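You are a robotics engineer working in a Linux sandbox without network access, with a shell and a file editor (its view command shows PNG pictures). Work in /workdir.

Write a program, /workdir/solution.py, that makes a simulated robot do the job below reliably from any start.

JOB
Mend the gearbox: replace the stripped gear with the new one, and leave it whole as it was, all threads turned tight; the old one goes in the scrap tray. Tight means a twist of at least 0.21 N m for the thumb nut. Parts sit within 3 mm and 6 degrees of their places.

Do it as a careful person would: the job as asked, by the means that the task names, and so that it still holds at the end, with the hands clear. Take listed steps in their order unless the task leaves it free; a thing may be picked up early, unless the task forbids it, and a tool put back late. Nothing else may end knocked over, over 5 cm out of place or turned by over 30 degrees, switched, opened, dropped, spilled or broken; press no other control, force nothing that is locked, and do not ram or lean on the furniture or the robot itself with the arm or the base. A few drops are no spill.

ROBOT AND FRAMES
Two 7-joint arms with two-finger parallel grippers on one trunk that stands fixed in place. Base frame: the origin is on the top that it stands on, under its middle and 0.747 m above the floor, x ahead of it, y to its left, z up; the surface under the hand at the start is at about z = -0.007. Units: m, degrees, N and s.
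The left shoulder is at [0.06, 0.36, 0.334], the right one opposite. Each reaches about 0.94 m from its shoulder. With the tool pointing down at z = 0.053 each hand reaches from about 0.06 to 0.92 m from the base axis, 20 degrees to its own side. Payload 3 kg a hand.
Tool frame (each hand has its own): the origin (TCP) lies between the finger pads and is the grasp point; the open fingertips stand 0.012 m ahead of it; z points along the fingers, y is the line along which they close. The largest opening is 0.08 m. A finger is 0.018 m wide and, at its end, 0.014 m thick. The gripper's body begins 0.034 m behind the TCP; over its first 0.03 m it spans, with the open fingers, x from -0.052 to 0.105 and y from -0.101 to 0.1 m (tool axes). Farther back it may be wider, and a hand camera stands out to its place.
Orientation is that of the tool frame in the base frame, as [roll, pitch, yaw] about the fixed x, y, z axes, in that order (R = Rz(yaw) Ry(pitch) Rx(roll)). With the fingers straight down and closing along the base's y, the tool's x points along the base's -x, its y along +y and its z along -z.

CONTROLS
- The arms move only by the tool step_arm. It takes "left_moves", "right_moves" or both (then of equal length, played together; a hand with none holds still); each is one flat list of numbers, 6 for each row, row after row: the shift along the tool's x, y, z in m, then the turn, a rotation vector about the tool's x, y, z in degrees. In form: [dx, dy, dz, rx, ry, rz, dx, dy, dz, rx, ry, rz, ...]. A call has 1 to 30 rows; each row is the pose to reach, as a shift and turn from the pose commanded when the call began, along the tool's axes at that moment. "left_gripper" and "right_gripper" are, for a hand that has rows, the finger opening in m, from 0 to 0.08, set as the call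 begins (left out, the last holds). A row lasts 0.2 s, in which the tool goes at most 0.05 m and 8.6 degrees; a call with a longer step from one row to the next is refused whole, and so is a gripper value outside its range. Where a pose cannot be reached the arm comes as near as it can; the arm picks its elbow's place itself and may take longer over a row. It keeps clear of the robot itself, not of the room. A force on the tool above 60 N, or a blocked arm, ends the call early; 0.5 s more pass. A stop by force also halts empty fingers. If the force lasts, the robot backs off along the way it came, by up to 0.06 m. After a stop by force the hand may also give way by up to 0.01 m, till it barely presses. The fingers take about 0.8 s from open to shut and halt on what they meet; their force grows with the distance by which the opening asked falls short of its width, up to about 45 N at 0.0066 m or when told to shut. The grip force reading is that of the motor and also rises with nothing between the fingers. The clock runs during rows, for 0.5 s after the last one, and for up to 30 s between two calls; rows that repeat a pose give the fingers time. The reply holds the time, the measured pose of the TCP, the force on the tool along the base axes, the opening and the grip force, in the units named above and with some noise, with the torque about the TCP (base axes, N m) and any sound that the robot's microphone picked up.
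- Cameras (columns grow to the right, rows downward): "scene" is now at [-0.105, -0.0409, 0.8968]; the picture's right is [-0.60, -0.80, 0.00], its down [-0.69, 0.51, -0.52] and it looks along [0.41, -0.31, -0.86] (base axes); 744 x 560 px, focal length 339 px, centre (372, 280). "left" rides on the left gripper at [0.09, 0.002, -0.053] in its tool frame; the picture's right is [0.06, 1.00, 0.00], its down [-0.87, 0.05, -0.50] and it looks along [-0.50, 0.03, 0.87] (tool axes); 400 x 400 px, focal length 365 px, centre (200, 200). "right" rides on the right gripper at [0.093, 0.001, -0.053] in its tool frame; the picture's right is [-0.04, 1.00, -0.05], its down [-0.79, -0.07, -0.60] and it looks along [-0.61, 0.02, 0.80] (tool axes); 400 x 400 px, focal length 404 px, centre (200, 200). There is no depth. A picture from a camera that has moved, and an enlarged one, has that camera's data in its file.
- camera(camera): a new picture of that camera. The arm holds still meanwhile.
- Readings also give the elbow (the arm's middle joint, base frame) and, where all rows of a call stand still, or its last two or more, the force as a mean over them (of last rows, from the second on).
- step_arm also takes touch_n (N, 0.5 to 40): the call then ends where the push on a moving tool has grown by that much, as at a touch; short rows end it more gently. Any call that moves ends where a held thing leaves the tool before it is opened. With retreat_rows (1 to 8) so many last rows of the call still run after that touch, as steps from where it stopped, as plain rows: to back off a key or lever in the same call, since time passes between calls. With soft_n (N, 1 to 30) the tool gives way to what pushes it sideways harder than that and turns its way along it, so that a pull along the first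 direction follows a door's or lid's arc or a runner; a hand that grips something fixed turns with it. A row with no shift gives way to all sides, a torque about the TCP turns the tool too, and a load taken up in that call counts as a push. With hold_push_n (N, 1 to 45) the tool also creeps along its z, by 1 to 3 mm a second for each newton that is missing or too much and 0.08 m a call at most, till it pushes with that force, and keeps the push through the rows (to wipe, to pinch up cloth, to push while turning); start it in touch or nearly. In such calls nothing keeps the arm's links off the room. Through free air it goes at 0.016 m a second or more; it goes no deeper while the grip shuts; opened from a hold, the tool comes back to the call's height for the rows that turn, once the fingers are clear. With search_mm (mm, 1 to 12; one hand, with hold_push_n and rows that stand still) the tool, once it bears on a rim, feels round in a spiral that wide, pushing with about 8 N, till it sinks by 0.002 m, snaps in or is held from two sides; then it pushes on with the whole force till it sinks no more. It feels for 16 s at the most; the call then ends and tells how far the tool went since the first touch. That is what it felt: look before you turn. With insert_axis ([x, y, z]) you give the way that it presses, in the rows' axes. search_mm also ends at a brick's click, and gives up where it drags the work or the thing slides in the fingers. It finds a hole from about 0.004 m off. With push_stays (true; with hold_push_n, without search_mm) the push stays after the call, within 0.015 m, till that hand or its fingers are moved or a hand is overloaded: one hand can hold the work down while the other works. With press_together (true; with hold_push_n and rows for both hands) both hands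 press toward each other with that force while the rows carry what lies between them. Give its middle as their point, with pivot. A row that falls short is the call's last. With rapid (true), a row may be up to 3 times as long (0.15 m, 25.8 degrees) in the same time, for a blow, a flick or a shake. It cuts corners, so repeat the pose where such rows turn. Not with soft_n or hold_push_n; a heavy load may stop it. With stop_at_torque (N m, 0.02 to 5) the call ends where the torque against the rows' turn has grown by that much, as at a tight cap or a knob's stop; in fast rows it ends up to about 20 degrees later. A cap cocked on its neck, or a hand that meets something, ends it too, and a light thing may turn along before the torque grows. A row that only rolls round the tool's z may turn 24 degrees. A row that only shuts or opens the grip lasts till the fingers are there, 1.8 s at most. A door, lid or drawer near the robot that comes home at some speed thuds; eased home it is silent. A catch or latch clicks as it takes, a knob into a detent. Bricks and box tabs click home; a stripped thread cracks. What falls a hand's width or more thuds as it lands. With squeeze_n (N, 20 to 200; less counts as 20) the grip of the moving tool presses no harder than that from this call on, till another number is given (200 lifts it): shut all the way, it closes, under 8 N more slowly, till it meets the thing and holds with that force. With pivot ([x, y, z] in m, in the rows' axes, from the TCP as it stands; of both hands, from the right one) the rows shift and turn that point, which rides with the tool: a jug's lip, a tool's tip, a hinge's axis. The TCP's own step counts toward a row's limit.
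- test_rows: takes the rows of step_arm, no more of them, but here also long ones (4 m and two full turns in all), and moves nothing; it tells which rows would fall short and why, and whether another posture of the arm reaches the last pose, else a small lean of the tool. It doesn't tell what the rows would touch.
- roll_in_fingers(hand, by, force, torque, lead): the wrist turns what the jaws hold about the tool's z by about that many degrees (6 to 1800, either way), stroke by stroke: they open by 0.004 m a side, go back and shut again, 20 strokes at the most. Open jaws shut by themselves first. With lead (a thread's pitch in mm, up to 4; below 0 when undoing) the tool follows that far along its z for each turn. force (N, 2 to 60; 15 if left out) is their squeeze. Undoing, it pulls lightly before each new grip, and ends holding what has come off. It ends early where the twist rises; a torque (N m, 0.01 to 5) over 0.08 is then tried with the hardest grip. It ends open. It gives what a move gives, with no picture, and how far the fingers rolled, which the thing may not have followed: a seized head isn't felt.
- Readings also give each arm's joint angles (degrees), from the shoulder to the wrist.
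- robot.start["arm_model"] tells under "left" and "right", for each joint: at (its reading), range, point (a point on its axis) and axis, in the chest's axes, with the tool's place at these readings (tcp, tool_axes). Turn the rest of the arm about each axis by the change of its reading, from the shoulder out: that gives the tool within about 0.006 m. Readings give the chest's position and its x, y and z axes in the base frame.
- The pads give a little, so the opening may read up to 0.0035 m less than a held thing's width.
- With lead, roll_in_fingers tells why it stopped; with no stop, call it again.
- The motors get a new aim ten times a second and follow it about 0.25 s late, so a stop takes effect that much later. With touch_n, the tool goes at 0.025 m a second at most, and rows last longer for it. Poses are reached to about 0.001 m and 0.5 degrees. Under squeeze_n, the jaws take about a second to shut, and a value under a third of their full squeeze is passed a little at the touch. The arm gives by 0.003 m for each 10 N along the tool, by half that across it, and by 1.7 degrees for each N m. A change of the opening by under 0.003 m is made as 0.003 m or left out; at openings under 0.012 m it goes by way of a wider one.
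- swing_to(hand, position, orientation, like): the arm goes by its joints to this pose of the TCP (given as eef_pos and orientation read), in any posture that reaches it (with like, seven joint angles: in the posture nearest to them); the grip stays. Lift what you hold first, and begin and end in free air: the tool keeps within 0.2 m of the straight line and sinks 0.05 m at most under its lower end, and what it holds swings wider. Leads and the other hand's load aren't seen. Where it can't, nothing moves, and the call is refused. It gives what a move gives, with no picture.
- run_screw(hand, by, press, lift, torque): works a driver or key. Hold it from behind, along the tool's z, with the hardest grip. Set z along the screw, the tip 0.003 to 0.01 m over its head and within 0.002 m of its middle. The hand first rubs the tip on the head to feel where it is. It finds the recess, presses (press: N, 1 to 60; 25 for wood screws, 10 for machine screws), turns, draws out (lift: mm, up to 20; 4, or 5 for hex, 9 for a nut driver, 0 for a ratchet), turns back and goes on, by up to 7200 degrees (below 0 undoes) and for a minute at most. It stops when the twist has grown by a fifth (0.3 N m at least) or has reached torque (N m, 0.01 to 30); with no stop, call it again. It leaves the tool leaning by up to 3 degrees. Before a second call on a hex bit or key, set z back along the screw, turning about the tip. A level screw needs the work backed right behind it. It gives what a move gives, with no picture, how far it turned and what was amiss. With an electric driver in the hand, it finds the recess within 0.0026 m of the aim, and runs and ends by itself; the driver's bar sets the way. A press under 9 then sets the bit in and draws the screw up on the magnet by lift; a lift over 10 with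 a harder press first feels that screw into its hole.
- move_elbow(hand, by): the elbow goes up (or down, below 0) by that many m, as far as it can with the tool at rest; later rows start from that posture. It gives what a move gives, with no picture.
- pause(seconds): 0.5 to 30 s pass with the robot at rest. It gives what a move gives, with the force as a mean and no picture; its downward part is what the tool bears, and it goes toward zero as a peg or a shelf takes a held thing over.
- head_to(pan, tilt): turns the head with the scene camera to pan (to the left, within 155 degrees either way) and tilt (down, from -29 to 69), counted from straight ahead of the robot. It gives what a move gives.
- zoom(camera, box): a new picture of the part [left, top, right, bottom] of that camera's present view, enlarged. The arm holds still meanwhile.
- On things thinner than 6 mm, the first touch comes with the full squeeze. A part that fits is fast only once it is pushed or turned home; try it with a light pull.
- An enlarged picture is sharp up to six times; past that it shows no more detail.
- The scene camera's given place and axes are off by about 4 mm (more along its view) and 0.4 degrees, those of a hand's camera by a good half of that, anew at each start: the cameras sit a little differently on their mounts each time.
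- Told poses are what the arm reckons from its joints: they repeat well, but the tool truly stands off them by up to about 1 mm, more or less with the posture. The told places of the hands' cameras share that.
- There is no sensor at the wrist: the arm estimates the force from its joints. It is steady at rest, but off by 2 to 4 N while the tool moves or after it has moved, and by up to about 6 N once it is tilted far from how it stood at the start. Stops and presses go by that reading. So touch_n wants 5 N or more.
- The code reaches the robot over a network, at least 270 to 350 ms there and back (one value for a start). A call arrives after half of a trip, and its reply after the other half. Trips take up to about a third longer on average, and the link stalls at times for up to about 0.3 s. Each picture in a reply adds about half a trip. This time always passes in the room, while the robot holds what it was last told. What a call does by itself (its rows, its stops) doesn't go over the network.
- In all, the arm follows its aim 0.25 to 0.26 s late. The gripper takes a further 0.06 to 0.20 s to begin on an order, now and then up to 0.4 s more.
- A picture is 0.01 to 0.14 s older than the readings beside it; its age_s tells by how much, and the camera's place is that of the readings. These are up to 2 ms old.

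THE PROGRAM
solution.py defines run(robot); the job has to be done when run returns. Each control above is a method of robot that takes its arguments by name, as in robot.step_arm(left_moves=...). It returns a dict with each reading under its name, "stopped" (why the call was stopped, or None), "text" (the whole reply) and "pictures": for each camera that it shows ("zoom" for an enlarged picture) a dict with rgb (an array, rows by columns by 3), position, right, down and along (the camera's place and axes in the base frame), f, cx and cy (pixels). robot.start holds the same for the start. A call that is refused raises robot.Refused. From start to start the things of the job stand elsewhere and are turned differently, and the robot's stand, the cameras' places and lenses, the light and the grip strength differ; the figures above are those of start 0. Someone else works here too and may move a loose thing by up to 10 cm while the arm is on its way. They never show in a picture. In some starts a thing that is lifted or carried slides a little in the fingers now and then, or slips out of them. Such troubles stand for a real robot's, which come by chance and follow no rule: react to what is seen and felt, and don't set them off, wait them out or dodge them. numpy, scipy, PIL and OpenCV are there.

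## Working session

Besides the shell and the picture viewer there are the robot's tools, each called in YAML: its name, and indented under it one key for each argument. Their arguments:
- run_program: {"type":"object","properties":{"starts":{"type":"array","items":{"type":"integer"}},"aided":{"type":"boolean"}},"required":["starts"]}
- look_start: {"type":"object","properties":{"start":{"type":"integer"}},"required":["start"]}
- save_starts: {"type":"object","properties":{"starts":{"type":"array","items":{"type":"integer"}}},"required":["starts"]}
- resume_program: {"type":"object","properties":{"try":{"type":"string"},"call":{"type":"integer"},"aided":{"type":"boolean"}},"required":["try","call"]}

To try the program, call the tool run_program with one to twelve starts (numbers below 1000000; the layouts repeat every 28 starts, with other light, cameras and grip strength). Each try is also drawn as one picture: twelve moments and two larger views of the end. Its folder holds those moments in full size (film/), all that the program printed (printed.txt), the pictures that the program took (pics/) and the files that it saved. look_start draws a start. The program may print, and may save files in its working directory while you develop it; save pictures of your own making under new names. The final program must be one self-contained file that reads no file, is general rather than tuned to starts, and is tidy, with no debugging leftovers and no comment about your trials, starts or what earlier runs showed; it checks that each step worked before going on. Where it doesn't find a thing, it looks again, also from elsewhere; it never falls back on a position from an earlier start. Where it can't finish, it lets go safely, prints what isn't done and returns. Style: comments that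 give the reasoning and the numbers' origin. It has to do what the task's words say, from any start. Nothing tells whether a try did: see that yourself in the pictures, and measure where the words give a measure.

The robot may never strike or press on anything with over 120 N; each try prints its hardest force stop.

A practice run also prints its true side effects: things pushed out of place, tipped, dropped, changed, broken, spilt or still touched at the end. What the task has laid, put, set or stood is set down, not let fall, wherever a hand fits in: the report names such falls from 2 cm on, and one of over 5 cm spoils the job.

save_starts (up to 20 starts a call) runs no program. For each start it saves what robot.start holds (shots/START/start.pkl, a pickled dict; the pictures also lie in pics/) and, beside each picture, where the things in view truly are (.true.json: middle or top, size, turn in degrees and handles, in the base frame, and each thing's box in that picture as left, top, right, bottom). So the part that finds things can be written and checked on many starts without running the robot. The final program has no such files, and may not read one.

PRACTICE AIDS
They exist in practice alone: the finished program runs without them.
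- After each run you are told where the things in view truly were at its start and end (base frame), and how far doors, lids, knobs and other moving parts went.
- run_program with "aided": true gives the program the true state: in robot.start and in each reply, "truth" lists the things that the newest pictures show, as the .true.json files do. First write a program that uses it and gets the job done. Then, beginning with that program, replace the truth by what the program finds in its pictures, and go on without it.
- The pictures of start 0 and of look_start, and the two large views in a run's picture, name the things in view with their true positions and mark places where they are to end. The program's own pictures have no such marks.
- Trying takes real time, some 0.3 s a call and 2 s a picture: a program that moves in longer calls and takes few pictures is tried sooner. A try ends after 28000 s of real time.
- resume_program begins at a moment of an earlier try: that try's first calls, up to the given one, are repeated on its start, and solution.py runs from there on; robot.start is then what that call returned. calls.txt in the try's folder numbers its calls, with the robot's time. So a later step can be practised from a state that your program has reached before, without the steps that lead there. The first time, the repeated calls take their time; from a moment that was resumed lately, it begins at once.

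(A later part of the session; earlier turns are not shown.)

```bash
cd /workdir && ls && wc -l src/*.py && cat src/motion.py
```

```text
build.sh
cal.py
dims.py
e7.py
e8.py
e9.py
ed.py
fake.py
hdr.py
holds.py
lay.py
mont.py
off.py
old
pics
plan.py
runs
shots
sm.py
solution.py
src
start0
t.py
t2.py
tail.py
tr.sh
v
   40 src/dev.py
  422 src/hand.py
   44 src/hooks.py
  631 src/job.py
  217 src/motion.py
   73 src/parts.py
  273 src/sight.py
  179 src/table.py
 1879 total

UP = np.array([0.0, 0.0, 1.0])


class Trouble(Exception):
    """A step could not be done."""


def wrap(angle, period=360.0):
    return (angle + period / 2) % period - period / 2


def unit(angle):
    return np.stack([np.cos(np.radians(angle)), np.sin(np.radians(angle))], axis=-1)


def bearing(v):
    return np.degrees(np.arctan2(v[1], v[0]))


def length(v):
    return np.linalg.norm(v, axis=-1)


def turn(axes, angles):
    return Rotation.from_euler(axes, angles, degrees=True).as_matrix()


def at(xy, z):
    return np.array([xy[0], xy[1], z])


def tool_axes(heading, tilt=0.0):
    """Fingers down, the camera's side toward `heading`. A tilt about the line on which
    the jaws close swings the fingertips that way too, and raises the camera."""
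    (c, s), (ct, st) = unit(heading), unit(tilt)
    return np.array([[c * ct, s, c * st], [s * ct, -c, s * st], [st, 0.0, -ct]])


def between(start, end, step, sweep):
    """Poses from one to the other, at most `step` metres and `sweep` degrees apart."""
    spin = Rotation.from_matrix(start[1].T @ end[1]).as_rotvec()
    n = int(max(length(end[0] - start[0]) / step, np.degrees(length(spin)) / sweep)) + 1
    return [(start[0] + (end[0] - start[0]) * s, start[1] @ Rotation.from_rotvec(spin * s).as_matrix())
            for s in np.arange(1, n + 1) / n]


# ---------------------------------------------------------------- the arms

class Arm:
    """One arm, worked like a crane: its links stay near the upright plane through the
    shoulder. `roll` is the hand's turn against that plane, anticlockwise from above and
    0 with the camera toward the shoulder."""

    # Shoulder to wrist: 0.212 m with the elbow at its stop and 0.72 m stretched. Close
    # to either the arm throws its elbow to the side.
    STRETCH = (0.232, 0.69)

    def __init__(self, robot, side, readings):
        self.robot, self.side, self.readings = robot, side, readings
        model = robot.start["arm_model"][side]
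        joints = np.array(model["point"])
        self.shoulder = joints[0] + robot.start["chest position"]
        self.inward = -np.sign(self.shoulder[1])
        self.sense = np.sign(model["axis"][0][2])  # the left arm's joints count the other way
        wrist = np.array(model["tcp"]) - joints[5]
        self.hand_length = abs(wrist @ model["axis"][6])
        self.wrist_offset = np.sqrt(wrist @ wrist - self.hand_length ** 2)
        self.mid_roll = -self.sense * np.mean(model["range"][6])
        self.roll_span = np.ptp(model["range"][6]) / 2 - 25  # the elbow's place uses up some
        self.aim_p, self.aim_R = self.p, self.R
        camera = robot.start["pictures"][side]
        self.eye = self.R.T @ (camera["position"] - self.p)
        # The fingers fill the foot of the picture, so the camera aims a little high.
        self.gaze = self.R.T @ (np.array(camera["along"]) - 0.1 * np.array(camera["down"]))
        self.mount = np.zeros(6)

    def reading(self, name):
        return np.array(self.readings[f"{self.side}_{name}"])

    @property
    def p(self):
        return self.reading("eef_pos")

    @property
    def R(self):
        return turn("xyz", self.reading("orientation"))

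    @property
    def opening(self):
        return float(self.reading("opening"))

    def azimuth(self, p):
        return bearing(p[:2] - self.shoulder[:2])

    def radius(self, p):
        return length(p[:2] - self.shoulder[:2])

    def place(self, azimuth, radius, z):
        return at(self.shoulder[:2] + radius * unit(azimuth), z)

    def roll_for(self, p, heading):
        return self.mid_roll + wrap(heading - 180 - self.azimuth(p) - self.mid_roll)

    def heading_for(self, p, roll):
        return self.azimuth(p) + 180 + roll

    def stance(self):
        """The commanded pose as place, heading and tilt."""
        x = self.aim_R[:, 0]
        return self.aim_p.copy(), bearing(x), np.degrees(np.arcsin(x[2]))

    def wrist(self, p, R):
        """The wrist stands off the tool's axis on the side of the elbow, which is some
        0.3 m over the shoulder."""
        top = p - self.hand_length * R[:, 2]
        side = R[:, :2] @ (R[:, :2].T @ (self.shoulder + 0.3 * UP - top))
        return top + self.wrist_offset * side / length(side)

    def too_near(self, p, R):
        return self.radius(self.wrist(p, R)) < self.STRETCH[0]

    def reaches(self, p, R):
        return (not self.too_near(p, R) and length(self.wrist(p, R) - self.shoulder) < self.STRETCH[1]
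                and abs(self.roll_for(p, bearing(R[:, 0])) - self.mid_roll) < self.roll_span)

    def play(self, poses, grip=None, **options):
        """Runs through these base-frame poses, a row each; tells why it stopped, if it did."""
        while poses:
            rows = []
            for p, R in poses[:30]:
                spin = Rotation.from_matrix(self.aim_R.T @ R).as_rotvec(degrees=True)
                if rows and length(spin - rows[-1][3:]) > 90:
                    break  # rotation vectors jump at half a turn
                rows.append(np.r_[self.aim_R.T @ (p - self.aim_p), spin])
            order = {f"{self.side}_moves": np.round(np.ravel(rows), 6).tolist()}
            if grip is not None:
                order[f"{self.side}_gripper"] = float(min(grip, 0.08))
            reply = self.robot.step_arm(**order, **options)
            self.readings.update(reply)
            self.aim_p, self.aim_R = poses[len(rows) - 1]
            if reply["stopped"] or "hold_push_n" in options:
                self.resync(1.0)
            if reply["stopped"]:
                return reply["stopped"]
            poses, grip = poses[len(rows):], None
        return None

    def resync(self, share=0.5):
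        """Rows count from the commanded pose, which isn't told. In free air the measured
        pose scatters about it, so my reckoning of it is drawn part way there."""
        self.aim_p = self.aim_p + share * (self.p - self.aim_p)
        off = Rotation.from_matrix(self.aim_R.T @ self.R).as_rotvec()
        self.aim_R = self.aim_R @ Rotation.from_rotvec(share * off).as_matrix()

    def line(self, p, R=None, step=0.03, grip=None, **options):
        """A straight move at `step` metres a row."""
        end = (p, self.aim_R if R is None else R)
        return self.play(between((self.aim_p, self.aim_R), end, step, 8), grip, **options)

    def jaws(self, opening, **options):
        self.play([(self.aim_p, self.aim_R)], opening, **options)

    def spin(self, angle, step=22.5, grip=None, z=None, **options):
        """Works the jaws, then goes to height z, then rolls anticlockwise by angle."""
        poses = [] if grip is None else [(self.aim_p, self.aim_R)]
        p = self.aim_p
        if z is not None:
            p = at(p, z)
            poses.append((p, self.aim_R))
        angle *= 0.99999  # so that half a turn fits into one call
        n = int(np.ceil(abs(angle) / step))
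        poses += [(p, self.aim_R @ turn("z", -angle * i / n)) for i in range(1, n + 1)]
        return self.play(poses, grip, **options)

    def arc(self, start, end):
        """Poses from one stance to another, swinging round the shoulder and bulging
        outward where the arm would have to fold too far."""
        a, b = [np.array([self.azimuth(p), self.radius(p), p[2], self.roll_for(p, heading), tilt])
                for p, heading, tilt in (start, end)]
        d = b - a
        way = length([np.radians(d[0]) * max(a[1], b[1]), d[1], d[2]])
        n = int(max(way / 0.025, np.hypot(d[0] + d[3], d[4]) / 7.5)) + 1
        poses = [(start[0], tool_axes(*start[1:]))]
        for azimuth, radius, z, roll, tilt in a + np.outer(np.arange(1, n) / n, d):
            R = tool_axes(azimuth + 180 + roll, tilt)
            while self.too_near(self.place(azimuth, radius, z), R):
                radius += 0.003
            poses.append((self.place(azimuth, radius, z), R))
        return poses + [(end[0], tool_axes(*end[1:]))]

    def follow(self, poses, grip=None, step=0.045):
        """A move through free air, which has to arrive."""
        path = [(self.aim_p, self.aim_R)]
        for pose in poses:
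            path += between(path[-1], pose, step, 8.3)
        stopped = self.play(path[1:], grip)
        short = length(self.p - path[-1][0]) > 0.005
        self.resync(1.0 if short else 0.5)
        if stopped or short:
            raise Trouble(f"the {self.side} arm did not get to its place ({stopped})")

    def right_elbow(self):
        """Left to itself the elbow wanders to the side, which costs reach and roll."""
        aside = (self.reading("elbow") - self.shoulder)[:2] @ unit(self.azimuth(self.wrist(self.p, self.R)) + 90)
        if abs(aside) > 0.06:
            self.readings.update(self.robot.move_elbow(hand=self.side, by=0.1))

    def tuck(self, azimuth):
        """Stands the arm up, elbow in the crane's plane, the hand high over all on the table."""
        self.line(at(self.aim_p, max(self.aim_p[2], 0.40)), step=0.04)
        like = [self.sense * azimuth, -30, 0, 120, 0, 90, 0]
        reply = self.robot.swing_to(hand=self.side, position=self.place(azimuth, 0.32, 0.56).tolist(),
                                    orientation=[180.0, 0.0, float(wrap(azimuth + 180))],
                                    like=[float(q) for q in like])
        self.readings.update(reply)
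        self.resync(1.0)
```

```bash
cd /workdir && cat src/hand.py
```

```text
# ---------------------------------------------------------------- finding and handling things

def hand_points(opening):
    """Points on the hand, in the tool frame: fingers, body, camera and the wrist above."""
    fingers = [[x, side * (opening / 2 + y), z] for side in (-1, 1) for x in (-0.009, 0.009)
               for y, z in ((0, 0.012), (0.014, 0.012), (0.018, -0.008), (0.028, -0.025))]
    body = [[x, y, -0.034] for x in np.linspace(-0.052, 0.035, 7) for y in np.linspace(-0.101, 0.101, 15)]
    camera = [[x, y, z] for x, z in ((0.05, -0.034), (0.07, -0.034), (0.09, -0.034), (0.105, -0.034), (0.125, -0.07))
              for y in (-0.025, 0, 0.025)]
    return np.r_[fingers, body, camera, level(oblong(0.04, 0.101), -0.09), level(circle(0.08), -0.13)]


OPEN_HAND = hand_points(0.05)
FOOTPRINT = Shape(0.01).mark(oblong(0.095, 0.047), 0).edges[:, 0]


class Thing:
    """A thing of the job: its drawing, its outline and height, and the turn after which
    it looks the same."""

    def __init__(self, name, shape, outline, height, period):
        self.name, self.shape, self.height, self.period = name, shape, height, period
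        self.corners = np.r_[level(outline, 0), level(outline, height)]
        self.radius = length(outline).max()
        self.pose = None

    def hull(self, pose=None):
        return (pose or self.pose).to_base(self.corners)


class Part(Thing):
    """A part of the gearbox, with its seat (x, z) there. The jaws take it where it is
    `width` across, with the fingertips `foot` above its underside."""

    def __init__(self, *looks, seat, width, foot, fitted=True):
        super().__init__(*looks)
        self.seat, self.width, self.foot, self.fitted = seat, width, foot, fitted
        self.slack = 0.0  # how far a nut is up its thread


Hold = namedtuple("Hold", "p R")  # a held part's place and axes in the tool frame


class Handler:
    """Knows where things are, and moves one hand among them."""

    TILTS = (0, 10, -10, 15, 20, -20, 25, 30, 35, 40, 45, 50, 55, 60)
    CARRY = 0.032  # over the table: clear of a part or tray that someone has moved
    SURE = 0.36  # a drawing's likeness on its thing is 0.45 or more, on anything else about 0.2

    def __init__(self, robot):
        self.robot = robot
        readings = dict(robot.start)
        self.arms = [Arm(robot, side, readings) for side in ("right", "left")]
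        self.table = Table()
        self.box = Thing("gearbox", WHOLE, oblong(0.095, 0.045), HOUSING_TOP, 360)
        self.tray = Thing("tray", TRAY, oblong(0.055, 0.055), TRAY_RIM, 90)
        self.nuts = [Part("thumb nut", NUT, circle(0.015, 0, 12), 0.016, 30,
                          seat=(x, NUT_SEAT), width=0.029, foot=0.0045) for x in (-STUD_X, STUD_X)]
        self.bridge = Part("bridge", BRIDGE, oblong(0.09, 0.013), 0.012, 360,
                           seat=(0, BRIDGE_SEAT), width=0.026, foot=0.002)
        self.old_gear, self.new_gear = [
            Part(name, GEAR, circle(0.0275, 0, 12), 0.022, TOOTH, seat=(SHAFT_X, GEAR_SEAT), width=0.02,
                 foot=0.011, fitted=fitted) for name, fitted in (("stripped gear", True), ("new gear", False))]
        self.parts = [*self.nuts, self.bridge, self.old_gear, self.new_gear]
        self.held = self.held_width = self.hold = self.hold_seen = None
        self.unreached = []

    # ---- room to move

    def loose_things(self):
        things = [self.box, self.tray] + [part for part in self.parts if not part.fitted and part is not self.held]
        return [thing for thing in things if thing.pose]

    def heights(self, *ignored):
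        """A map of the height that the hand has to stay above."""
        heights = self.table.heights(self.arms)
        for arm in self.arms:
            if arm is not self.arm:
                heights[length(self.table.cells - arm.shoulder[:2]) < 0.16] = 0.4  # its shoulder
        for thing in self.loose_things():
            if thing not in ignored:
                hulls = [thing.hull()]
                if thing is self.box:
                    hulls += [thing.pose.to_base(level(oblong(0.091, 0.015), 0.098)),
                              thing.pose.to_base(level(oblong(0.05, 0.027), 0.055))]
                for hull in hulls:
                    under = self.table.patch(hull, 0.001)
                    heights[under] = np.maximum(heights[under], hull[:, 2].max())
        return heights

    def moving_points(self, opening=None):
        points = hand_points(opening or self.arm.opening)
        if self.held:
            load = self.held.pose.size * np.r_[self.held.corners, self.held.shape.edges[::4, 0]]
            points = np.r_[points, load @ self.hold.R.T + self.hold.p]
        return points

    def overlap(self, heights, points, p, R):
        """By how much the hand would have to rise to be clear."""
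        points = np.r_[points @ R.T + p, self.arm.wrist(p, R) + 0.075 * BALL]
        return np.max(heights[self.table.index(points)] - points[:, 2])

    def allows(self, heights, points, p, heading, tilt, gap=0.0):
        R = tool_axes(heading, tilt)
        return (self.arm.reaches(p, R) and self.overlap(heights, points, p, R) <= -gap
                and not any(length(p - q) < 0.05 and np.trace(R.T @ Q) > 2.95 for q, Q in self.unreached))

    def headings(self, p):
        return [self.arm.heading_for(p, roll) for roll in sorted(range(-180, 180, 15), key=abs)]

    def go(self, p, heading, tilt, grip=None):
        """Takes the hand to a stance, 2 cm over whatever is in the way. A load is thus
        carried low, and gently."""
        arm, heights = self.arm, self.heights()
        points = self.moving_points(max(grip or 0, arm.opening))
        start = arm.stance()
        poses = arm.arc(start, (p, heading, tilt))
        if length((p - start[0])[:2]) > 0.01 or abs(wrap(heading - start[1])) + abs(tilt - start[2]) > 10:
            needed = [q[2] + self.overlap(heights, points, q, R) + 0.02 for q, R in poses]
            floors = [min(start[0][2], p[2]) if self.held else q[2] for q, _ in poses]
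            levels = np.maximum(ndimage.maximum_filter1d(needed, 3), floors)
            poses = [(at(q, z), R) for (q, R), z in zip(poses, levels)] + poses[-1:]
        try:
            arm.follow(poses, grip, 0.026 if self.held else 0.045)
        except Trouble:
            self.check_grip()
            self.unreached.append(poses[-1])
            raise
        self.check_grip()
        arm.right_elbow()

    def rise(self, by):
        self.arm.line(self.arm.aim_p + by * UP, step=0.015)
        self.arm.resync()

    # ---- looking

    def picture(self, of_load=False):
        arm = self.arm
        reply = self.robot.camera(camera=arm.side)
        arm.readings.update(reply)
        view = View(reply["pictures"][arm.side], arm.R, arm.mount)
        cover_fingers(view, arm)
        if self.held and not of_load:
            view.cover(self.held.hull(self.held_pose(self.hold)))
        return view

    def viewpoint(self, point, distance, heading, tilt):
        return point - tool_axes(heading, tilt) @ (self.arm.eye + distance * self.arm.gaze), heading, tilt

    def look_at(self, point, distance, headings=None, tilts=(0, 20, 35, 50)):
        """A picture of the point from the first stance that the arm can take, or None."""
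        heights, points = self.heights(), self.moving_points(0.08)
        for scale, tilt, heading in product((1, 1.3), tilts, headings or self.headings(point)):
            stance = self.viewpoint(point, scale * distance, heading, tilt)
            if self.allows(heights, points, *stance, gap=0.015):
                self.go(*stance, grip=None if self.held else 0.08)
                return self.picture()
        return None

    def ways_to_lie(self, thing):
        """Poses that a thing may be in after a fall or a move, the likeliest first."""
        flat = thing.pose._replace(z=self.table.z, pitch=0.0, roll=0.0)
        yaws = np.arange(0, thing.period - 1, {NUT: 15, GEAR: TOOTH / 4}.get(thing.shape, 3))
        yield turned(flat, yaws)
        if thing in self.parts:
            for z in (flat.z, flat.z + HOUSING_TOP * self.box.pose.size):
                if z > flat.z:
                    yield turned(flat._replace(z=z), yaws)
                yield turned(flat._replace(z=z + thing.height * flat.size, roll=180), yaws)
                if thing is not self.bridge:
                    yield turned(flat._replace(z=z + 0.96 * thing.radius * flat.size, roll=90), range(0, 360, 12))

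    def seek(self, thing, view, centre, reach):
        """The likeliest pose of a thing in this view, with its likeness."""
        self.table.cover_leaflets(view)
        step = max(1.8 / view.zoom(centre), thing.radius / 25)
        spots = grid(centre, reach, step)
        spots = spots[self.table.top[self.table.index(spots)]]
        for other in self.parts:
            if other is not thing and other is not self.held and other.shape is thing.shape:
                view.cover(other.hull(self.seat(other) if other.fitted else other.pose))
        on_box = self.table.patch(self.box.hull())[self.table.index(spots)] & (thing is not self.box)
        best = (0.0, thing.pose)
        for poses in self.ways_to_lie(thing):
            high = poses[0].z > self.table.z + 0.03
            guesses = [pose for _, pose in search(thing.shape, poses, spots[on_box == high], step, view, 4)]
            doubt = doubts(0.004, 8, z=0.005, pitch=12, roll=12) if high else doubts(0.004, 8)
            score, pose = best_fit(thing.shape, guesses, [view], doubt, max(step, 0.002))
            if score > best[0] + 0.03:
                best = score, pose
        return best

    def refine(self, thing, view):
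        """Puts a thing's pose right if the view shows it close to where it is thought to be."""
        pose, step = thing.pose, max(0.001, thing.radius / 30)
        yaws = {NUT: (0, 10, 20), GEAR: np.arange(4) * TOOTH / 4}.get(thing.shape, (-6, -3, 0, 3, 6))
        guesses = [pose] + [guess for _, guess in search(
            thing.shape, turned(pose, yaws), grid(pose.xy, 0.015, step), step, view, 2)]
        score, pose = best_fit(thing.shape, guesses, [view], doubts(0.004, 8), max(step, 0.002))
        if score > self.SURE:
            thing.pose = pose
        return score > self.SURE

    def find(self, thing):
        """Looks closely where a thing was; failing that, ever farther around."""
        near = 0.13 + 1.1 * thing.radius
        last = thing.pose
        centre = at(last.xy, self.table.z)
        view = self.look_at(last.on(0, thing.height).p, near)
        if view and self.refine(thing, view):
            return
        around = [centre + at(distance * unit(angle), 0) for distance, count in ((0, 1), (0.13, 5), (0.3, 9))
                  for angle in np.arange(count) * 360 / count]
        for point in around:
            view = self.table.top[self.table.index(point)] and self.look_at(point, 0.3, tilts=(25, 35, 50, 0))
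            score, pose = self.seek(thing, view, point, 0.22) if view else (0, None)
            if score > 0.8 * self.SURE:
                thing.pose = pose
                if self.confirm(thing, view, near):
                    return
                thing.pose = last
        raise Trouble(f"the {thing.name} is nowhere to be seen")

    def confirm(self, thing, first, distance):
        """Checks a find from a second place; two views also tell its height and lean."""
        second = self.look_at(thing.pose.on(0, thing.height).p, distance)
        if second is None:
            return False
        guesses = [thing.pose, self.seek(thing, second, thing.pose.p, 0.03)[1]]
        doubt = doubts(0.004, 8, z=0.004, pitch=8, roll=8) if thing in self.parts else doubts(0.004, 8)
        score, pose = best_fit(thing.shape, guesses, [first, second], doubt, 0.003)
        if pose.lean < 6:
            z = self.table.z if pose.z < self.table.z + 0.0025 else pose.z
            pose = fit(thing.shape, pose._replace(z=z, pitch=0.0, roll=0.0), [second], doubts(0.002, 5), 0.002)
        thing.pose = pose
        return score > self.SURE

    # ---- holding

    def seat(self, part):
        return self.box.pose.on(*part.seat)

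    def grip_point(self, part, pose, tilt):
        """The TCP's place, such that the fingertips' lowest corner is at the part's `foot`."""
        tips = np.abs(unit(tilt)) @ [0.012, 0.009]
        if pose.lean < 45:
            return pose.on(0, part.foot).p + tips * UP
        middle = pose.on(0, 0.008 if part.shape is NUT else 0.0045).p
        return at(middle, max(middle[2] - 0.006, self.table.z + 0.002) + tips)

    def grip_width(self, part):
        by_rim = part.shape is GEAR and part.pose.lean >= 45
        return part.pose.size * (2 * part.radius if by_rim else part.width)

    def grasp(self, part, tilts=TILTS):
        """The least tilted stance that takes a loose part with room for the hand, or None."""
        pose = part.pose
        heights, points = self.heights(part), hand_points(self.grip_width(part) + 0.012)
        headings = self.headings(pose.p)
        if part is self.bridge:
            headings = sorted((pose.yaw, pose.yaw + 180), key=lambda heading: abs(wrap(heading - headings[0])))
        elif pose.lean > 160:
            tilts = sorted(tilts)  # to have most of a quarter turn left for setting it right
        elif pose.lean > 12:
            headings = [bearing(pose.R[:, 2]), bearing(-pose.R[:, 2])]
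        for tilt, heading in product(tilts, headings):
            stance = self.grip_point(part, pose, tilt), heading, tilt
            if self.allows(heights, points, *stance):
                return stance
        return None

    def reach_down(self, p):
        """The last few centimetres, stopping if the fingers land on something."""
        if self.arm.line(p, step=0.0035, touch_n=9):
            high = self.arm.p[2] - p[2]
            self.rise(0.002)
            if high > 0.003:
                raise Trouble("the fingers met something on the way down")

    def close_on(self, part):
        self.arm.jaws(0)
        if abs(self.arm.opening - self.grip_width(part)) > 0.005:
            raise Trouble(f"the jaws did not close on the {part.name}")

    def hold_of(self, pose):
        return Hold(self.arm.R.T @ (pose.p - self.arm.p), self.arm.R.T @ pose.R)

    def held_pose(self, hold):
        return self.held.pose.moved(self.arm.p + self.arm.R @ hold.p).with_axes(self.arm.R @ hold.R)

    def take_hold(self, part):
        """Notes how a part sits in the shut jaws, which have centred it between them."""
        p, R = self.hold_of(part.pose)
        self.held, self.hold, self.held_width = part, Hold(p * [1, 0, 1], R), self.arm.opening
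        pose = self.held_pose(self.hold)
        guesses = turned(pose, (0,) if part is self.bridge else np.arange(3) * part.period / 3)
        self.hold_seen = self.hold_of(best_fit(
            part.shape, guesses, [self.picture(of_load=True)], doubts(0.001, 4, z=0.001), 0.002)[1])

    def follow_slide(self, view):
        """Sees whether the part has slid in the fingers. Only the change from the last look
        counts, so that the errors of so flat a view drop out. A slide straight down is the
        likeliest change; any other has to fit clearly better."""
        shape, before = self.held.shape, self.hold_seen
        pose = self.held_pose(before)
        sunk = [pose.moved(pose.p - drop * UP) for drop in np.arange(-0.002, 0.011, 0.002)]
        tipped = [self.held_pose(Hold(turn("y", pitch) @ before.p + [x, 0, z], turn("y", pitch) @ before.R))
                  for x, z in [(0, 0), *circle(0.004, 0, 4)] for pitch in (0, -10, 10)]
        best = likeness(shape, pose, [view])
        for guesses, doubt, margin in ((sunk, dict(z=0.003), 0.02),
                                       (tipped, doubts(0.003, 5, z=0.003, pitch=6, roll=6), 0.12)):
            score, seen = best_fit(shape, guesses, [view], doubt, 0.002)
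            if score > max(best + margin, 0.8 * self.SURE):
                best, pose = score, seen
        now = self.hold_seen = self.hold_of(pose)
        self.hold = Hold(self.hold.p + now.p - before.p, now.R @ before.R.T @ self.hold.R)

    def check_grip(self):
        if self.held and (self.arm.opening < self.held_width - 0.006
                          or "left the tool" in (self.arm.readings["stopped"] or "")):
            part, self.held = self.held, None
            part.pose = part.pose.moved(at(self.arm.p, self.table.z), pitch=0.0, roll=0.0)
            raise Trouble(f"the {part.name} slipped out of the fingers")

    def level_tilt(self):
        """The hand's tilt at which the held part is level."""
        tilt = bearing([-self.hold.R[2, 2], self.hold.R[0, 2]])
        return 0.0 if abs(tilt) < 1.5 else wrap(tilt - 60) + 60

    def stance_for(self, p, heading, tilt):
        """The stance that has the held part at p."""
        return p - tool_axes(heading, tilt) @ self.hold.p, heading, tilt

    def pick(self, part, tilts=TILTS):
        """Takes up a loose part, with a last look from just above it."""
        for _ in range(3):
            self.find(part)
            stance = self.grasp(part, tilts) or self.grasp(part)
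            if stance is None:
                raise Trouble(f"there is no room to take the {part.name}")
            p, heading, tilt = stance
            self.go(p + 0.045 * UP, heading, tilt, grip=self.grip_width(part) + 0.012)
            if self.refine(part, self.picture()):
                p = self.grip_point(part, part.pose, tilt)
                self.arm.line(p + 0.025 * UP, step=0.01)
                self.reach_down(p)
                self.close_on(part)
                self.take_hold(part)
                self.rise(self.CARRY)
                return self.check_grip()
        raise Trouble(f"the {part.name} does not stay where it is seen")

    def set_down(self, p, heading, tilt, drop=0.0):
        """Lowers the held part till it bears, and lets go. False if it bore too early."""
        self.go(p + self.CARRY * UP, heading, tilt)
        # The arm is heavy: only at a crawl does it land softly.
        heights = np.r_[np.arange(self.CARRY - 0.003, 0.008, -0.003), np.arange(0.008, 0 if drop else -0.006, -0.0014)]
        self.arm.play([(p + height * UP, self.arm.aim_R) for height in heights], touch_n=6)
        self.check_grip()
        if self.arm.p[2] > p[2] + 0.01:
            self.rise(0.02)
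            self.check_grip()
            return False
        self.let_go()
        return True

    def let_go(self):
        part, pose = self.held, self.held_pose(self.hold)
        self.arm.jaws(self.held_width + 0.012)
        part.pose, self.held = pose._replace(z=self.table.z, pitch=0.0, roll=0.0), None
        self.rise(0.04)

    def park(self, taken=False):
        """Sets the held part on the nearest bare spot where an upright hand can take it again."""
        part, arm, table = self.held, self.arm, self.table
        self.follow_slide(self.picture(of_load=True))
        tilt = np.clip(self.level_tilt(), -25, 68)
        for _ in range(3):
            heights, points = self.heights(), hand_points(self.held_width + 0.03)
            room = ndimage.distance_transform_edt(table.top & ~(taken | (heights > table.z))) * table.CELL
            spots = table.cells[::3, ::3][room[::3, ::3] > 0.04]
            cost = length(spots - arm.p[:2]) + 5 * np.maximum(0.085 - room[table.index(spots)], 0)
            for spot in spots[np.argsort(cost)]:
                stance = 0.33 < arm.radius(spot) < 0.68 and self.parking_stance(spot, tilt, heights, points, room)
                if stance:
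                    break
            else:
                break
            if self.set_down(*stance):
                return
            table.bare &= length(table.cells - spot) > part.radius
        raise Trouble(f"there is no room to lay the {part.name} down")

    def parking_stance(self, spot, tilt, heights, points, room):
        load = self.moving_points()[len(points):]
        for heading in sorted(self.headings(spot), key=lambda heading: abs(wrap(heading - self.arm.stance()[1]))):
            R = tool_axes(heading, tilt)
            p = at(spot, self.table.z - (load @ R[2]).min())
            # Steeply tilted, the hand's back is down before the part is.
            drop = max(self.table.z + 0.001 - p[2] - (points @ R[2]).min(), 0) if abs(tilt) > 20 else 0.0
            if (room[self.table.index(load @ R.T + p)].min() > 0.025
                    and abs(self.arm.roll_for(p, heading) - self.arm.mid_roll) < 110
                    and self.allows(heights, points, p + (drop + 0.003) * UP, heading, tilt)
                    and self.allows(heights, points, at(p, self.table.z + 0.014), heading, 0)):
                return p + drop * UP, heading, tilt, drop
        return None

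    def pick_upright(self, part):
        """Ends with the part level in an upright hand. One that had to be taken askew, or
        lies on its edge or its back, goes by way of a free spot."""
        for _ in range(6):
            if self.held is not part:
                self.pick(part)
            if abs(self.level_tilt()) < 8 and part.pose.lean < 6:
                return
            self.park()
        raise Trouble(f"the {part.name} can't be set upright")
```

```bash
cd /workdir && sed -n 1,420p src/job.py
```

```text
# ---------------------------------------------------------------- the job

class Mender(Handler):

    LEAD = 0.0006  # of the studs' thread, in half a turn
    THREAD_END = NUT_SEAT + 0.009  # where a loose nut's underside rests on the stud's point

    def __init__(self, robot):
        super().__init__(robot)
        self.home = None

    # ---- getting to know the place

    def scene_view(self, **box):
        reply = self.robot.zoom(camera="scene", **box) if box else self.robot.camera(camera="scene")
        view = View(reply["pictures"]["zoom" if box else "scene"])
        for arm in self.arms:
            cover_arm(view, arm)
        return view

    def survey_views(self, found):
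        """Views of the table: the head's first, then the hands' of what the shoulders hide,
        and of the rest of their reach for as long as a thing is missing."""
        wide = self.scene_view()
        self.table.find_top(wide)
        self.table.find_leaflets(wide)
        self.table.cover_leaflets(wide)
        self.table.note(wide)
        size = np.array(wide.open.shape[::-1])
        half = size * 3 // 16  # enlarged so far, a gear's teeth show
        for y in (-0.53, 0, 0.53):
            middle = np.clip(wide.pixels(np.array([0.33, y, 0])).astype(int), half, size - half)
            yield self.scene_view(box=np.r_[middle - half, middle + half].tolist())
        for radius, azimuths in ((0.33, (-60, -15, 30)), (0.56, (-45, -10, 25, 60)), (0.24, (-85, -40, 10, 70))):
            for self.arm in self.arms:
                for azimuth in azimuths:
                    point = self.arm.place(azimuth * self.arm.inward, radius, self.table.z)
                    beside = radius == 0.33 and self.box.pose and length(point - self.box.pose.p) < 0.4
                    if self.table.top[self.table.index(point)] and (beside or len(found) < 3):
                        view = self.look_at(point, 0.48, tilts=(30,))
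                        if view:
                            yield view
                if self.arm.p[2] < 0.55:
                    self.arm.tuck(15 * self.arm.inward)

    def survey(self):
        for arm in sorted(self.arms, key=lambda arm: -arm.p[1] * arm.inward):
            arm.tuck(15 * arm.inward)
        self.robot.head_to(pan=0, tilt=62)
        self.table, found = Table(), {}
        things = {thing.name: thing for thing in (self.box, self.new_gear, self.tray)}
        for view in self.survey_views(found):
            self.table.cover_leaflets(view)
            self.table.note(view)
            for name, (score, pose) in spot_things(self.table, view).items():
                if score > found.get(name, 0.33 if name == "new gear" else 0.42):
                    found[name], things[name].pose = score, pose
        for name, thing in things.items():
            if name not in found:
                raise Trouble(f"the {name} is nowhere to be seen")
            self.table.bare |= self.table.patch(thing.hull(), 0.025)

    def choose_arm(self):
        """One arm does all; the other stands aside."""
        costs = []
        for self.arm in self.arms:
            goal, cost = self.box.pose, 0.0
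            if not self.workable(goal, self.heights(self.box)):
                able = all(self.side_stances(None))
                goal = able and self.work_place()
                if not goal:
                    goal, cost = able and self.work_place(self.new_gear), 0.2
                cost += length(goal.xy - self.box.pose.xy) if goal else 2.0
            for stance in self.side_stances(None):
                cost += 0.002 * abs(stance[2]) + max(self.arm.radius(stance[0]) - 0.6, 0) * 3 if stance else 3.0
            costs.append(cost)
        self.arm, idle = [self.arms[i] for i in np.argsort(costs)]
        idle.tuck((-20 if idle.radius(self.box.pose.p) < 0.55 else 15) * idle.inward)

    def side_stances(self, box):
        """How the hand would get at the new gear and the tray with the gearbox there."""
        now, self.box.pose = self.box.pose, box
        stances = self.grasp(self.new_gear), self.tray_stance(self.TILTS)
        self.box.pose = now
        return stances

    def drawing(self, *shown):
        """The gearbox as it now is. Parts whose turn is unsure only hide edges."""
        shape = Shape().add(HOUSING)
        for part in self.parts:
            if part.fitted:
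                shape.add(part.shape, *part.seat, drawn=part in shown)
        return shape

    def redraw_box(self):
        self.box.shape = self.drawing(self.bridge)

    def find_box(self):
        """The gearbox may have swung about a nut that was turned. If both its ends are
        elsewhere, someone else has moved it, and that isn't mine to undo."""
        before = self.box.pose
        self.find(self.box)
        if min(self.shifts(before, self.box.pose)) > 0.02:
            self.home = self.home.moved(self.home.xy + self.box.pose.xy - before.xy)

    def box_views(self):
        for end, distance, roll, tilt in ((-1, 0.13, -120, 0), (1, 0.13, -90, 0), (0, 0.33, -60, 35), (0, 0.17, -60, 35),
                                          (-1, 0.14, 0, 40), (1, 0.14, 0, 40), (0, 0.28, 0, 40), (1, 0.3, 60, 35),
                                          (-1, 0.13, 90, 0), (1, 0.13, 90, 0), (0, 0.33, 150, 0)):
            point = self.box.pose.on(end * STUD_X, NUT_SEAT).p
            headings = [self.arm.heading_for(point, roll * self.arm.sense + by) for by in (0, 25, -25)]
            yield self.look_at(point, distance, headings, sorted(range(0, 61, 10), key=lambda t: abs(t - tilt)))

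    def measure_box(self):
        """Looks at the gearbox from all sides, near and far. An error in the camera's mount
        goes with the hand while the gearbox stays, which tells the two apart."""
        box, arm = self.box, self.arm
        self.find(box)
        views = [view for view in self.box_views() if view]
        if not views:
            raise Trouble("the hand can't get a look at the gearbox")
        doubt, shape, fits = doubts(0.005, 3, z=0.004, size=0.04), self.drawing(self.bridge, *self.nuts), []
        # The mount may be off by more than the edges lie apart, so the fit starts from several.
        for shift in [np.zeros(3), *np.eye(3), *-np.eye(3), *product((-0.8, 0.8), repeat=3)]:
            pose, mount = box.pose, np.r_[0.005 * np.array(shift), 0, 0, 0]
            for reach in (0.008, 0.003):
                pose = fit(shape, pose, views, doubt, reach, mount)
            fits.append((likeness(shape, pose, views), pose, list(mount)))
        _, pose, arm.mount[:] = max(fits)
        self.redraw_box()
        pose = fit(box.shape, pose, views, doubt, 0.002, arm.mount)
        score, pose = best_fit(box.shape, turned(pose, (0, 180)), views, doubt, 0.002)  # the arrow tells the ends apart
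        if score < 1.2 * self.SURE:
            arm.mount[:] = 0
            raise Trouble("the views of the gearbox don't agree")
        box.pose, self.table.z = pose, pose.z
        for thing in (self.tray, self.new_gear):
            thing.pose = thing.pose._replace(z=pose.z)
        self.new_gear.pose = self.new_gear.pose._replace(size=pose.size)
        for nut in [nut for nut in self.nuts if nut.pose is None]:
            guesses = [guess for z in (0, 0.002) for guess in turned(self.seat(nut).on(0, z), (0, 10, 20))]
            nut.pose = best_fit(NUT, guesses, views, dict(z=0.002, yaw=10), 0.002)[1]
            nut.slack = max(nut.pose.z - self.seat(nut).z, 0)
        for view in views:
            self.table.cover_leaflets(view)
            self.table.note(view)

    # ---- walking the gearbox to where the hand can turn its nuts, and back

    def along_box(self, part, box, heights):
        """The stance that takes the bridge or the gear at its seat, or None."""
        p = self.grip_point(part, box.on(*part.seat), 0)
        askew = (0,) if part is self.bridge else (0, 20, -20, 40, -40)  # the fingers pass the step gear
        for heading in sorted((box.yaw + end + angle for end in (0, 180) for angle in askew),
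                              key=lambda heading: abs(self.arm.roll_for(p, heading) - self.arm.mid_roll)):
            if self.allows(heights, OPEN_HAND, p, heading, 0):
                return p, heading, 0
        return None

    def workable(self, box, heights, margin=0.0):
        for nut in self.nuts:
            p = self.grip_point(nut, box.on(*nut.seat), 0)
            rolls = self.arm.mid_roll + np.linspace(-115, 115, 11)
            if not (0.321 + margin < self.arm.radius(p) < 0.7 - margin and all(
                    self.allows(heights, OPEN_HAND, p, self.arm.heading_for(p, roll), 0) for roll in rolls)):
                return False
        return all(self.along_box(part, box, heights) for part in (self.bridge, self.old_gear))

    def lead(self, box, nut, goal, heights, room):
        """Plans to lead one end of the gearbox, by its nut, straight to where that end is
        at the goal. The other end trails, and the hand turns along, so that the nut isn't
        twisted. Gives the gearbox's last pose and the hand's stances, or None."""
        half = np.sign(nut.seat[0]) * 0.095
        front, back, target = box.on(half, 0).xy, box.on(-half, 0).xy, goal.on(half, 0).xy
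        poses = []
        for front in np.linspace(front, target, int(length(target - front) / 0.008) + 2):
            way = (front - back) / length(front - back) * abs(half) * box.size
            back = front - 2 * way
            poses.append(box.moved(front - way, yaw=bearing(way / half)))
        gaps = [room[self.table.index(pose.to_base(FOOTPRINT))].min() for pose in poses + [goal]]
        if min(gaps) < min(0.015, gaps[0] - 0.005, gaps[-1] - 0.005):
            return None
        for tilt, heading in product(self.TILTS, self.headings(front)):
            def stance(pose):
                p = self.grip_point(nut, pose.on(*nut.seat), tilt) + nut.slack * UP
                return p, heading + pose.yaw - poses[-1].yaw, tilt
            if all(self.allows(heights, OPEN_HAND, *stance(pose)) for pose in poses[-1:] + poses[::4]):
                return poses[-1], [stance(pose) for pose in poses]
        return None

    def ends_in_turn(self, box, goal):
        """The nuts in the order to try them: pulling is steadier than pushing."""
        def merit(nut):
            way = goal.on(*nut.seat).xy - box.on(*nut.seat).xy
            return length(way) + 0.5 * np.sign(nut.seat[0]) * way @ unit(box.yaw)
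        return sorted(self.nuts, key=merit, reverse=True)

    def next_lead(self, box, goal, heights, room):
        """The first of at most two leads that bring the gearbox to the goal, or None."""
        nuts = self.ends_in_turn(box, goal)
        for nut, other in (nuts, nuts[::-1]):
            plan = self.lead(box, nut, goal, heights, room)
            if plan and (self.off_by(plan[0], goal) < 0.008 or self.lead(plan[0], other, goal, heights, room)):
                return nut, plan[1]
        return None

    def shifts(self, box, goal):
        return [length(box.on(*nut.seat).xy - goal.on(*nut.seat).xy) for nut in self.nuts]

    def off_by(self, box, goal):
        return max(self.shifts(box, goal))

    def floor_plan(self, *ignored):
        """The heights without the gearbox, and each cell's distance from the nearest thing."""
        heights = self.heights(self.box, *ignored)
        free = self.table.top & (heights <= self.table.z)
        return heights, (ndimage.distance_transform_edt(free) - ndimage.distance_transform_edt(~free)) * self.table.CELL

    def work_place(self, *ignored):
        """The nearest pose of the gearbox that can be worked on, reached and left again."""
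        box = self.box.pose
        heights, room = self.floor_plan(*ignored)
        wider = ndimage.maximum_filter(heights, 5)  # a walk ends up to 1 cm off
        goals = [(length(spot - box.xy) + 0.001 * abs(angle), box.moved(spot, yaw=box.yaw + angle))
                 for spot in grid(box.xy, 0.36, 0.015)
                 if 0.32 < self.arm.radius(spot) < 0.68 and room[self.table.index(spot)] > 0.055
                 for angle in range(-80, 81, 10)]
        goals = (goal for _, goal in sorted(goals) if room[self.table.index(goal.to_base(FOOTPRINT))].min() > 0.02
                 and self.workable(goal, wider, 0.012))
        for goal in islice(goals, 150):
            if self.next_lead(box, goal, heights, room) and self.next_lead(goal, self.home or box, heights, room):
                gear, tray = self.side_stances(goal)
                if tray and (gear or ignored):
                    return goal
        return None

    def walk(self, goal, there):
        """The gearbox weighs nearly what a hand may carry, so it is walked like a cupboard:
        one end at a time, just clear of the table."""
        arm = self.arm
        for _ in range(6):
            plan = not there() and self.next_lead(self.box.pose, goal, *self.floor_plan())
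            if not plan:
                return
            nut, stances = plan
            p, heading, tilt = stances[0]
            self.go(p + 0.035 * UP, heading, tilt, grip=0.05)
            self.reach_down(p)
            self.close_on(nut)
            lift = 0.006 * UP  # of which the arm's give takes 4 mm
            arm.line(p + lift, step=0.002)
            arm.play([(q + lift, tool_axes(heading, tilt)) for q, heading, tilt in stances])
            arm.line(at(arm.aim_p, p[2]), step=0.002)
            arm.jaws(0.05)
            yaw = self.box.pose.yaw + wrap(arm.stance()[1] - heading)
            self.box.pose = self.box.pose.moved(arm.p[:2], yaw=yaw).on(-nut.seat[0], 0)
            self.rise(0.04)
            self.find(self.box)

    def make_room(self):
        def there():
            return self.workable(self.box.pose, self.heights(self.box))

        self.choose_arm()
        self.measure_box()
        self.home = self.home or self.box.pose
        if there():
            return
        for thing in (self.tray, self.new_gear):
            self.find(thing)
        goal = self.work_place()
        if not goal:
            goal = self.work_place(self.new_gear)
            if not goal:
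                raise Trouble("there is no place where the hand can turn the nuts")
            self.pick(self.new_gear)
            self.park(self.table.patch(np.r_[self.box.hull(), self.box.hull(goal)], 0.03))
        self.walk(goal, there)
        self.measure_box()
        if not there():
            raise Trouble("the hand has no room to turn the nuts")

    def put_back(self):
        self.find_box()
        self.home = self.home._replace(z=self.box.pose.z, size=self.box.pose.size)
        if all(nut.fitted for nut in self.nuts):
            self.walk(self.home, lambda: self.off_by(self.box.pose, self.home) < 0.002)
        if self.off_by(self.box.pose, self.home) > 0.02:
            raise Trouble("the gearbox can't be led back")

    # ---- nuts

    def over_nut(self, nut, roll):
        """Brings the open jaws round a nut on its stud."""
        self.find_box()
        nut.pose = self.seat(nut).on(0, nut.slack)
        p = self.grip_point(nut, nut.pose, 0)
        self.go(p + 0.03 * UP, self.arm.heading_for(p, roll), 0, grip=self.grip_width(nut) + 0.012)
        self.reach_down(p)

    def roll_to(self, roll):
        """The turn, in whole eighths, that brings the hand nearest to this roll."""
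        p, heading, _ = self.arm.stance()
        return 45 * round((roll - self.arm.roll_for(p, heading)) / 45)

    def find_flats(self, nut):
        """To the pads the nut's rim has eight flats, 2 mm narrower than its corners and good
        for twice the twist. Three widths, 15 degrees apart, tell where they are."""
        arm, wide = self.arm, self.grip_width(nut) + 0.01
        widths = []
        for angle in (-15, 15, 15):
            arm.spin(angle, grip=wide)
            self.close_on(nut)
            widths.append(arm.opening)
        corner = bearing(widths @ unit(np.array([-120, 0, 120]))) / 8
        arm.spin(wrap(corner + 22.5, 45) - 15, grip=wide)

    def comes_up(self):
        """A light pull: the arm gives by 3 mm at 10 N, so a nut on its thread stays behind."""
        arm = self.arm
        start = arm.p[2]
        arm.line(at(arm.aim_p, start + 0.003), step=0.002)
        return arm.p[2] > start + 0.0018

    def unscrew(self, nut):
        arm, wide = self.arm, self.grip_width(nut) + 0.01
        self.over_nut(nut, arm.mid_roll - 90)
        self.find_flats(nut)
        seated = self.grip_point(nut, self.seat(nut), 0)[2]
        end = (self.THREAD_END - NUT_SEAT) * nut.pose.size
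        # The gearbox stands loose: it is pressed down, by 3 mm of the arm's give, while the nut is broken free.
        arm.spin(45, step=6, grip=0, z=seated + nut.slack - 0.003)
        for _ in range(24):
            nut.slack = min(nut.slack + self.LEAD, end)
            arm.spin(self.roll_to(arm.mid_roll + 90), grip=0, z=seated + nut.slack)
            if abs(arm.opening - self.grip_width(nut)) > 0.005:
                raise Trouble("the jaws lost the thumb nut")
            if nut.slack > 0.4 * end and self.comes_up():
                nut.pose = nut.pose.moved(arm.p + (self.seat(nut).z - seated) * UP)
                return
            arm.spin(self.roll_to(arm.mid_roll - 90), grip=wide, z=seated + nut.slack)
        raise Trouble("the thumb nut does not come off")

    def start_nut(self, nut):
        """Sets a nut on its stud and turns it till the thread has it; only then may the jaws open."""
        arm = self.arm
        self.pick_upright(nut)
        p = self.seat(nut).p
        self.offer(nut, STUD_TOP, arm.heading_for(p, arm.mid_roll + 110))
        for attempt in range(4):
            arm.line(at(arm.aim_p, arm.p[2] - self.height_over(self.THREAD_END) - 0.005), step=0.002, touch_n=6)
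            if attempt or self.height_over(self.THREAD_END) > 0.0015:
                self.feel_for_hole()
            arm.spin(-220, step=12, z=arm.p[2] - 0.002)
            self.check_grip()
            slack = self.height_over(NUT_SEAT)
            if not self.comes_up():
                nut.fitted, nut.slack, self.held = True, slack, None
                arm.jaws(self.grip_width(nut) + 0.012)
                self.rise(0.03)
                return self.redraw_box()
            arm.spin(220)
        raise Trouble("the thumb nut does not catch its thread")

    def twist(self, nut, z):
        """Turns a nut on by a few degrees and tells the twist that it took. The torque reading
        drifts, so it counts against the reading after letting go."""
        arm = self.arm
        arm.spin(0, z=z)
        arm.spin(-4, step=2, grip=0, z=z - 0.0035)
        strained = arm.reading("ft_torque")[2]
        arm.jaws(self.grip_width(nut) + 0.01)
        return strained - arm.reading("ft_torque")[2]

    def tighten(self, nut):
        arm, wide = self.arm, self.grip_width(nut) + 0.01
        self.over_nut(nut, arm.mid_roll + 90)
        seated = self.grip_point(nut, self.seat(nut), 0)[2]
        while nut.slack > 0.003:
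            nut.slack -= self.LEAD
            stopped = arm.spin(-180, grip=0, z=seated + nut.slack, stop_at_torque=0.45)
            arm.spin(self.roll_to(arm.mid_roll + 90), grip=wide, z=seated + nut.slack)
            if stopped:
                break
        self.find_flats(nut)
        # The rest goes slowly, pressing the gearbox down so that it doesn't turn along.
        for stroke in range(20):
            nut.slack = max(nut.slack - self.LEAD, 0)
            z = seated + nut.slack
            stopped = arm.spin(self.roll_to(arm.mid_roll - 80), step=6, grip=0, z=z - 0.0035, stop_at_torque=0.3)
            if stopped or stroke > 8:
                arm.jaws(wide)
                twists = [self.twist(nut, z)]
                # 0.21 N m are asked for, and a reading may be 0.15 too high.
                while 0.15 < twists[-1] and len(twists) < 7:
                    twists.append(self.twist(nut, z))
                    if min(twists[-2:]) > 0.36 or twists[-1] > 0.46:
                        nut.slack = 0.0
                        return self.rise(0.04)
                arm.spin(self.roll_to(arm.mid_roll + 90), z=z)
                self.find_flats(nut)
            else:
                arm.spin(self.roll_to(arm.mid_roll + 90), grip=wide, z=z)
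        raise Trouble("the thumb nut does not get tight")

    def put_nut_on(self, nut):
        if not nut.fitted:
            self.start_nut(nut)
        self.tighten(nut)
        if not self.sits(nut):
            raise Trouble("the thumb nut is not down on the bridge")

    # ---- parts off and on

    def lift_off(self, part):
        """Takes a part off the gearbox, straight up over the studs."""
        arm = self.arm
        if part in self.nuts:
```

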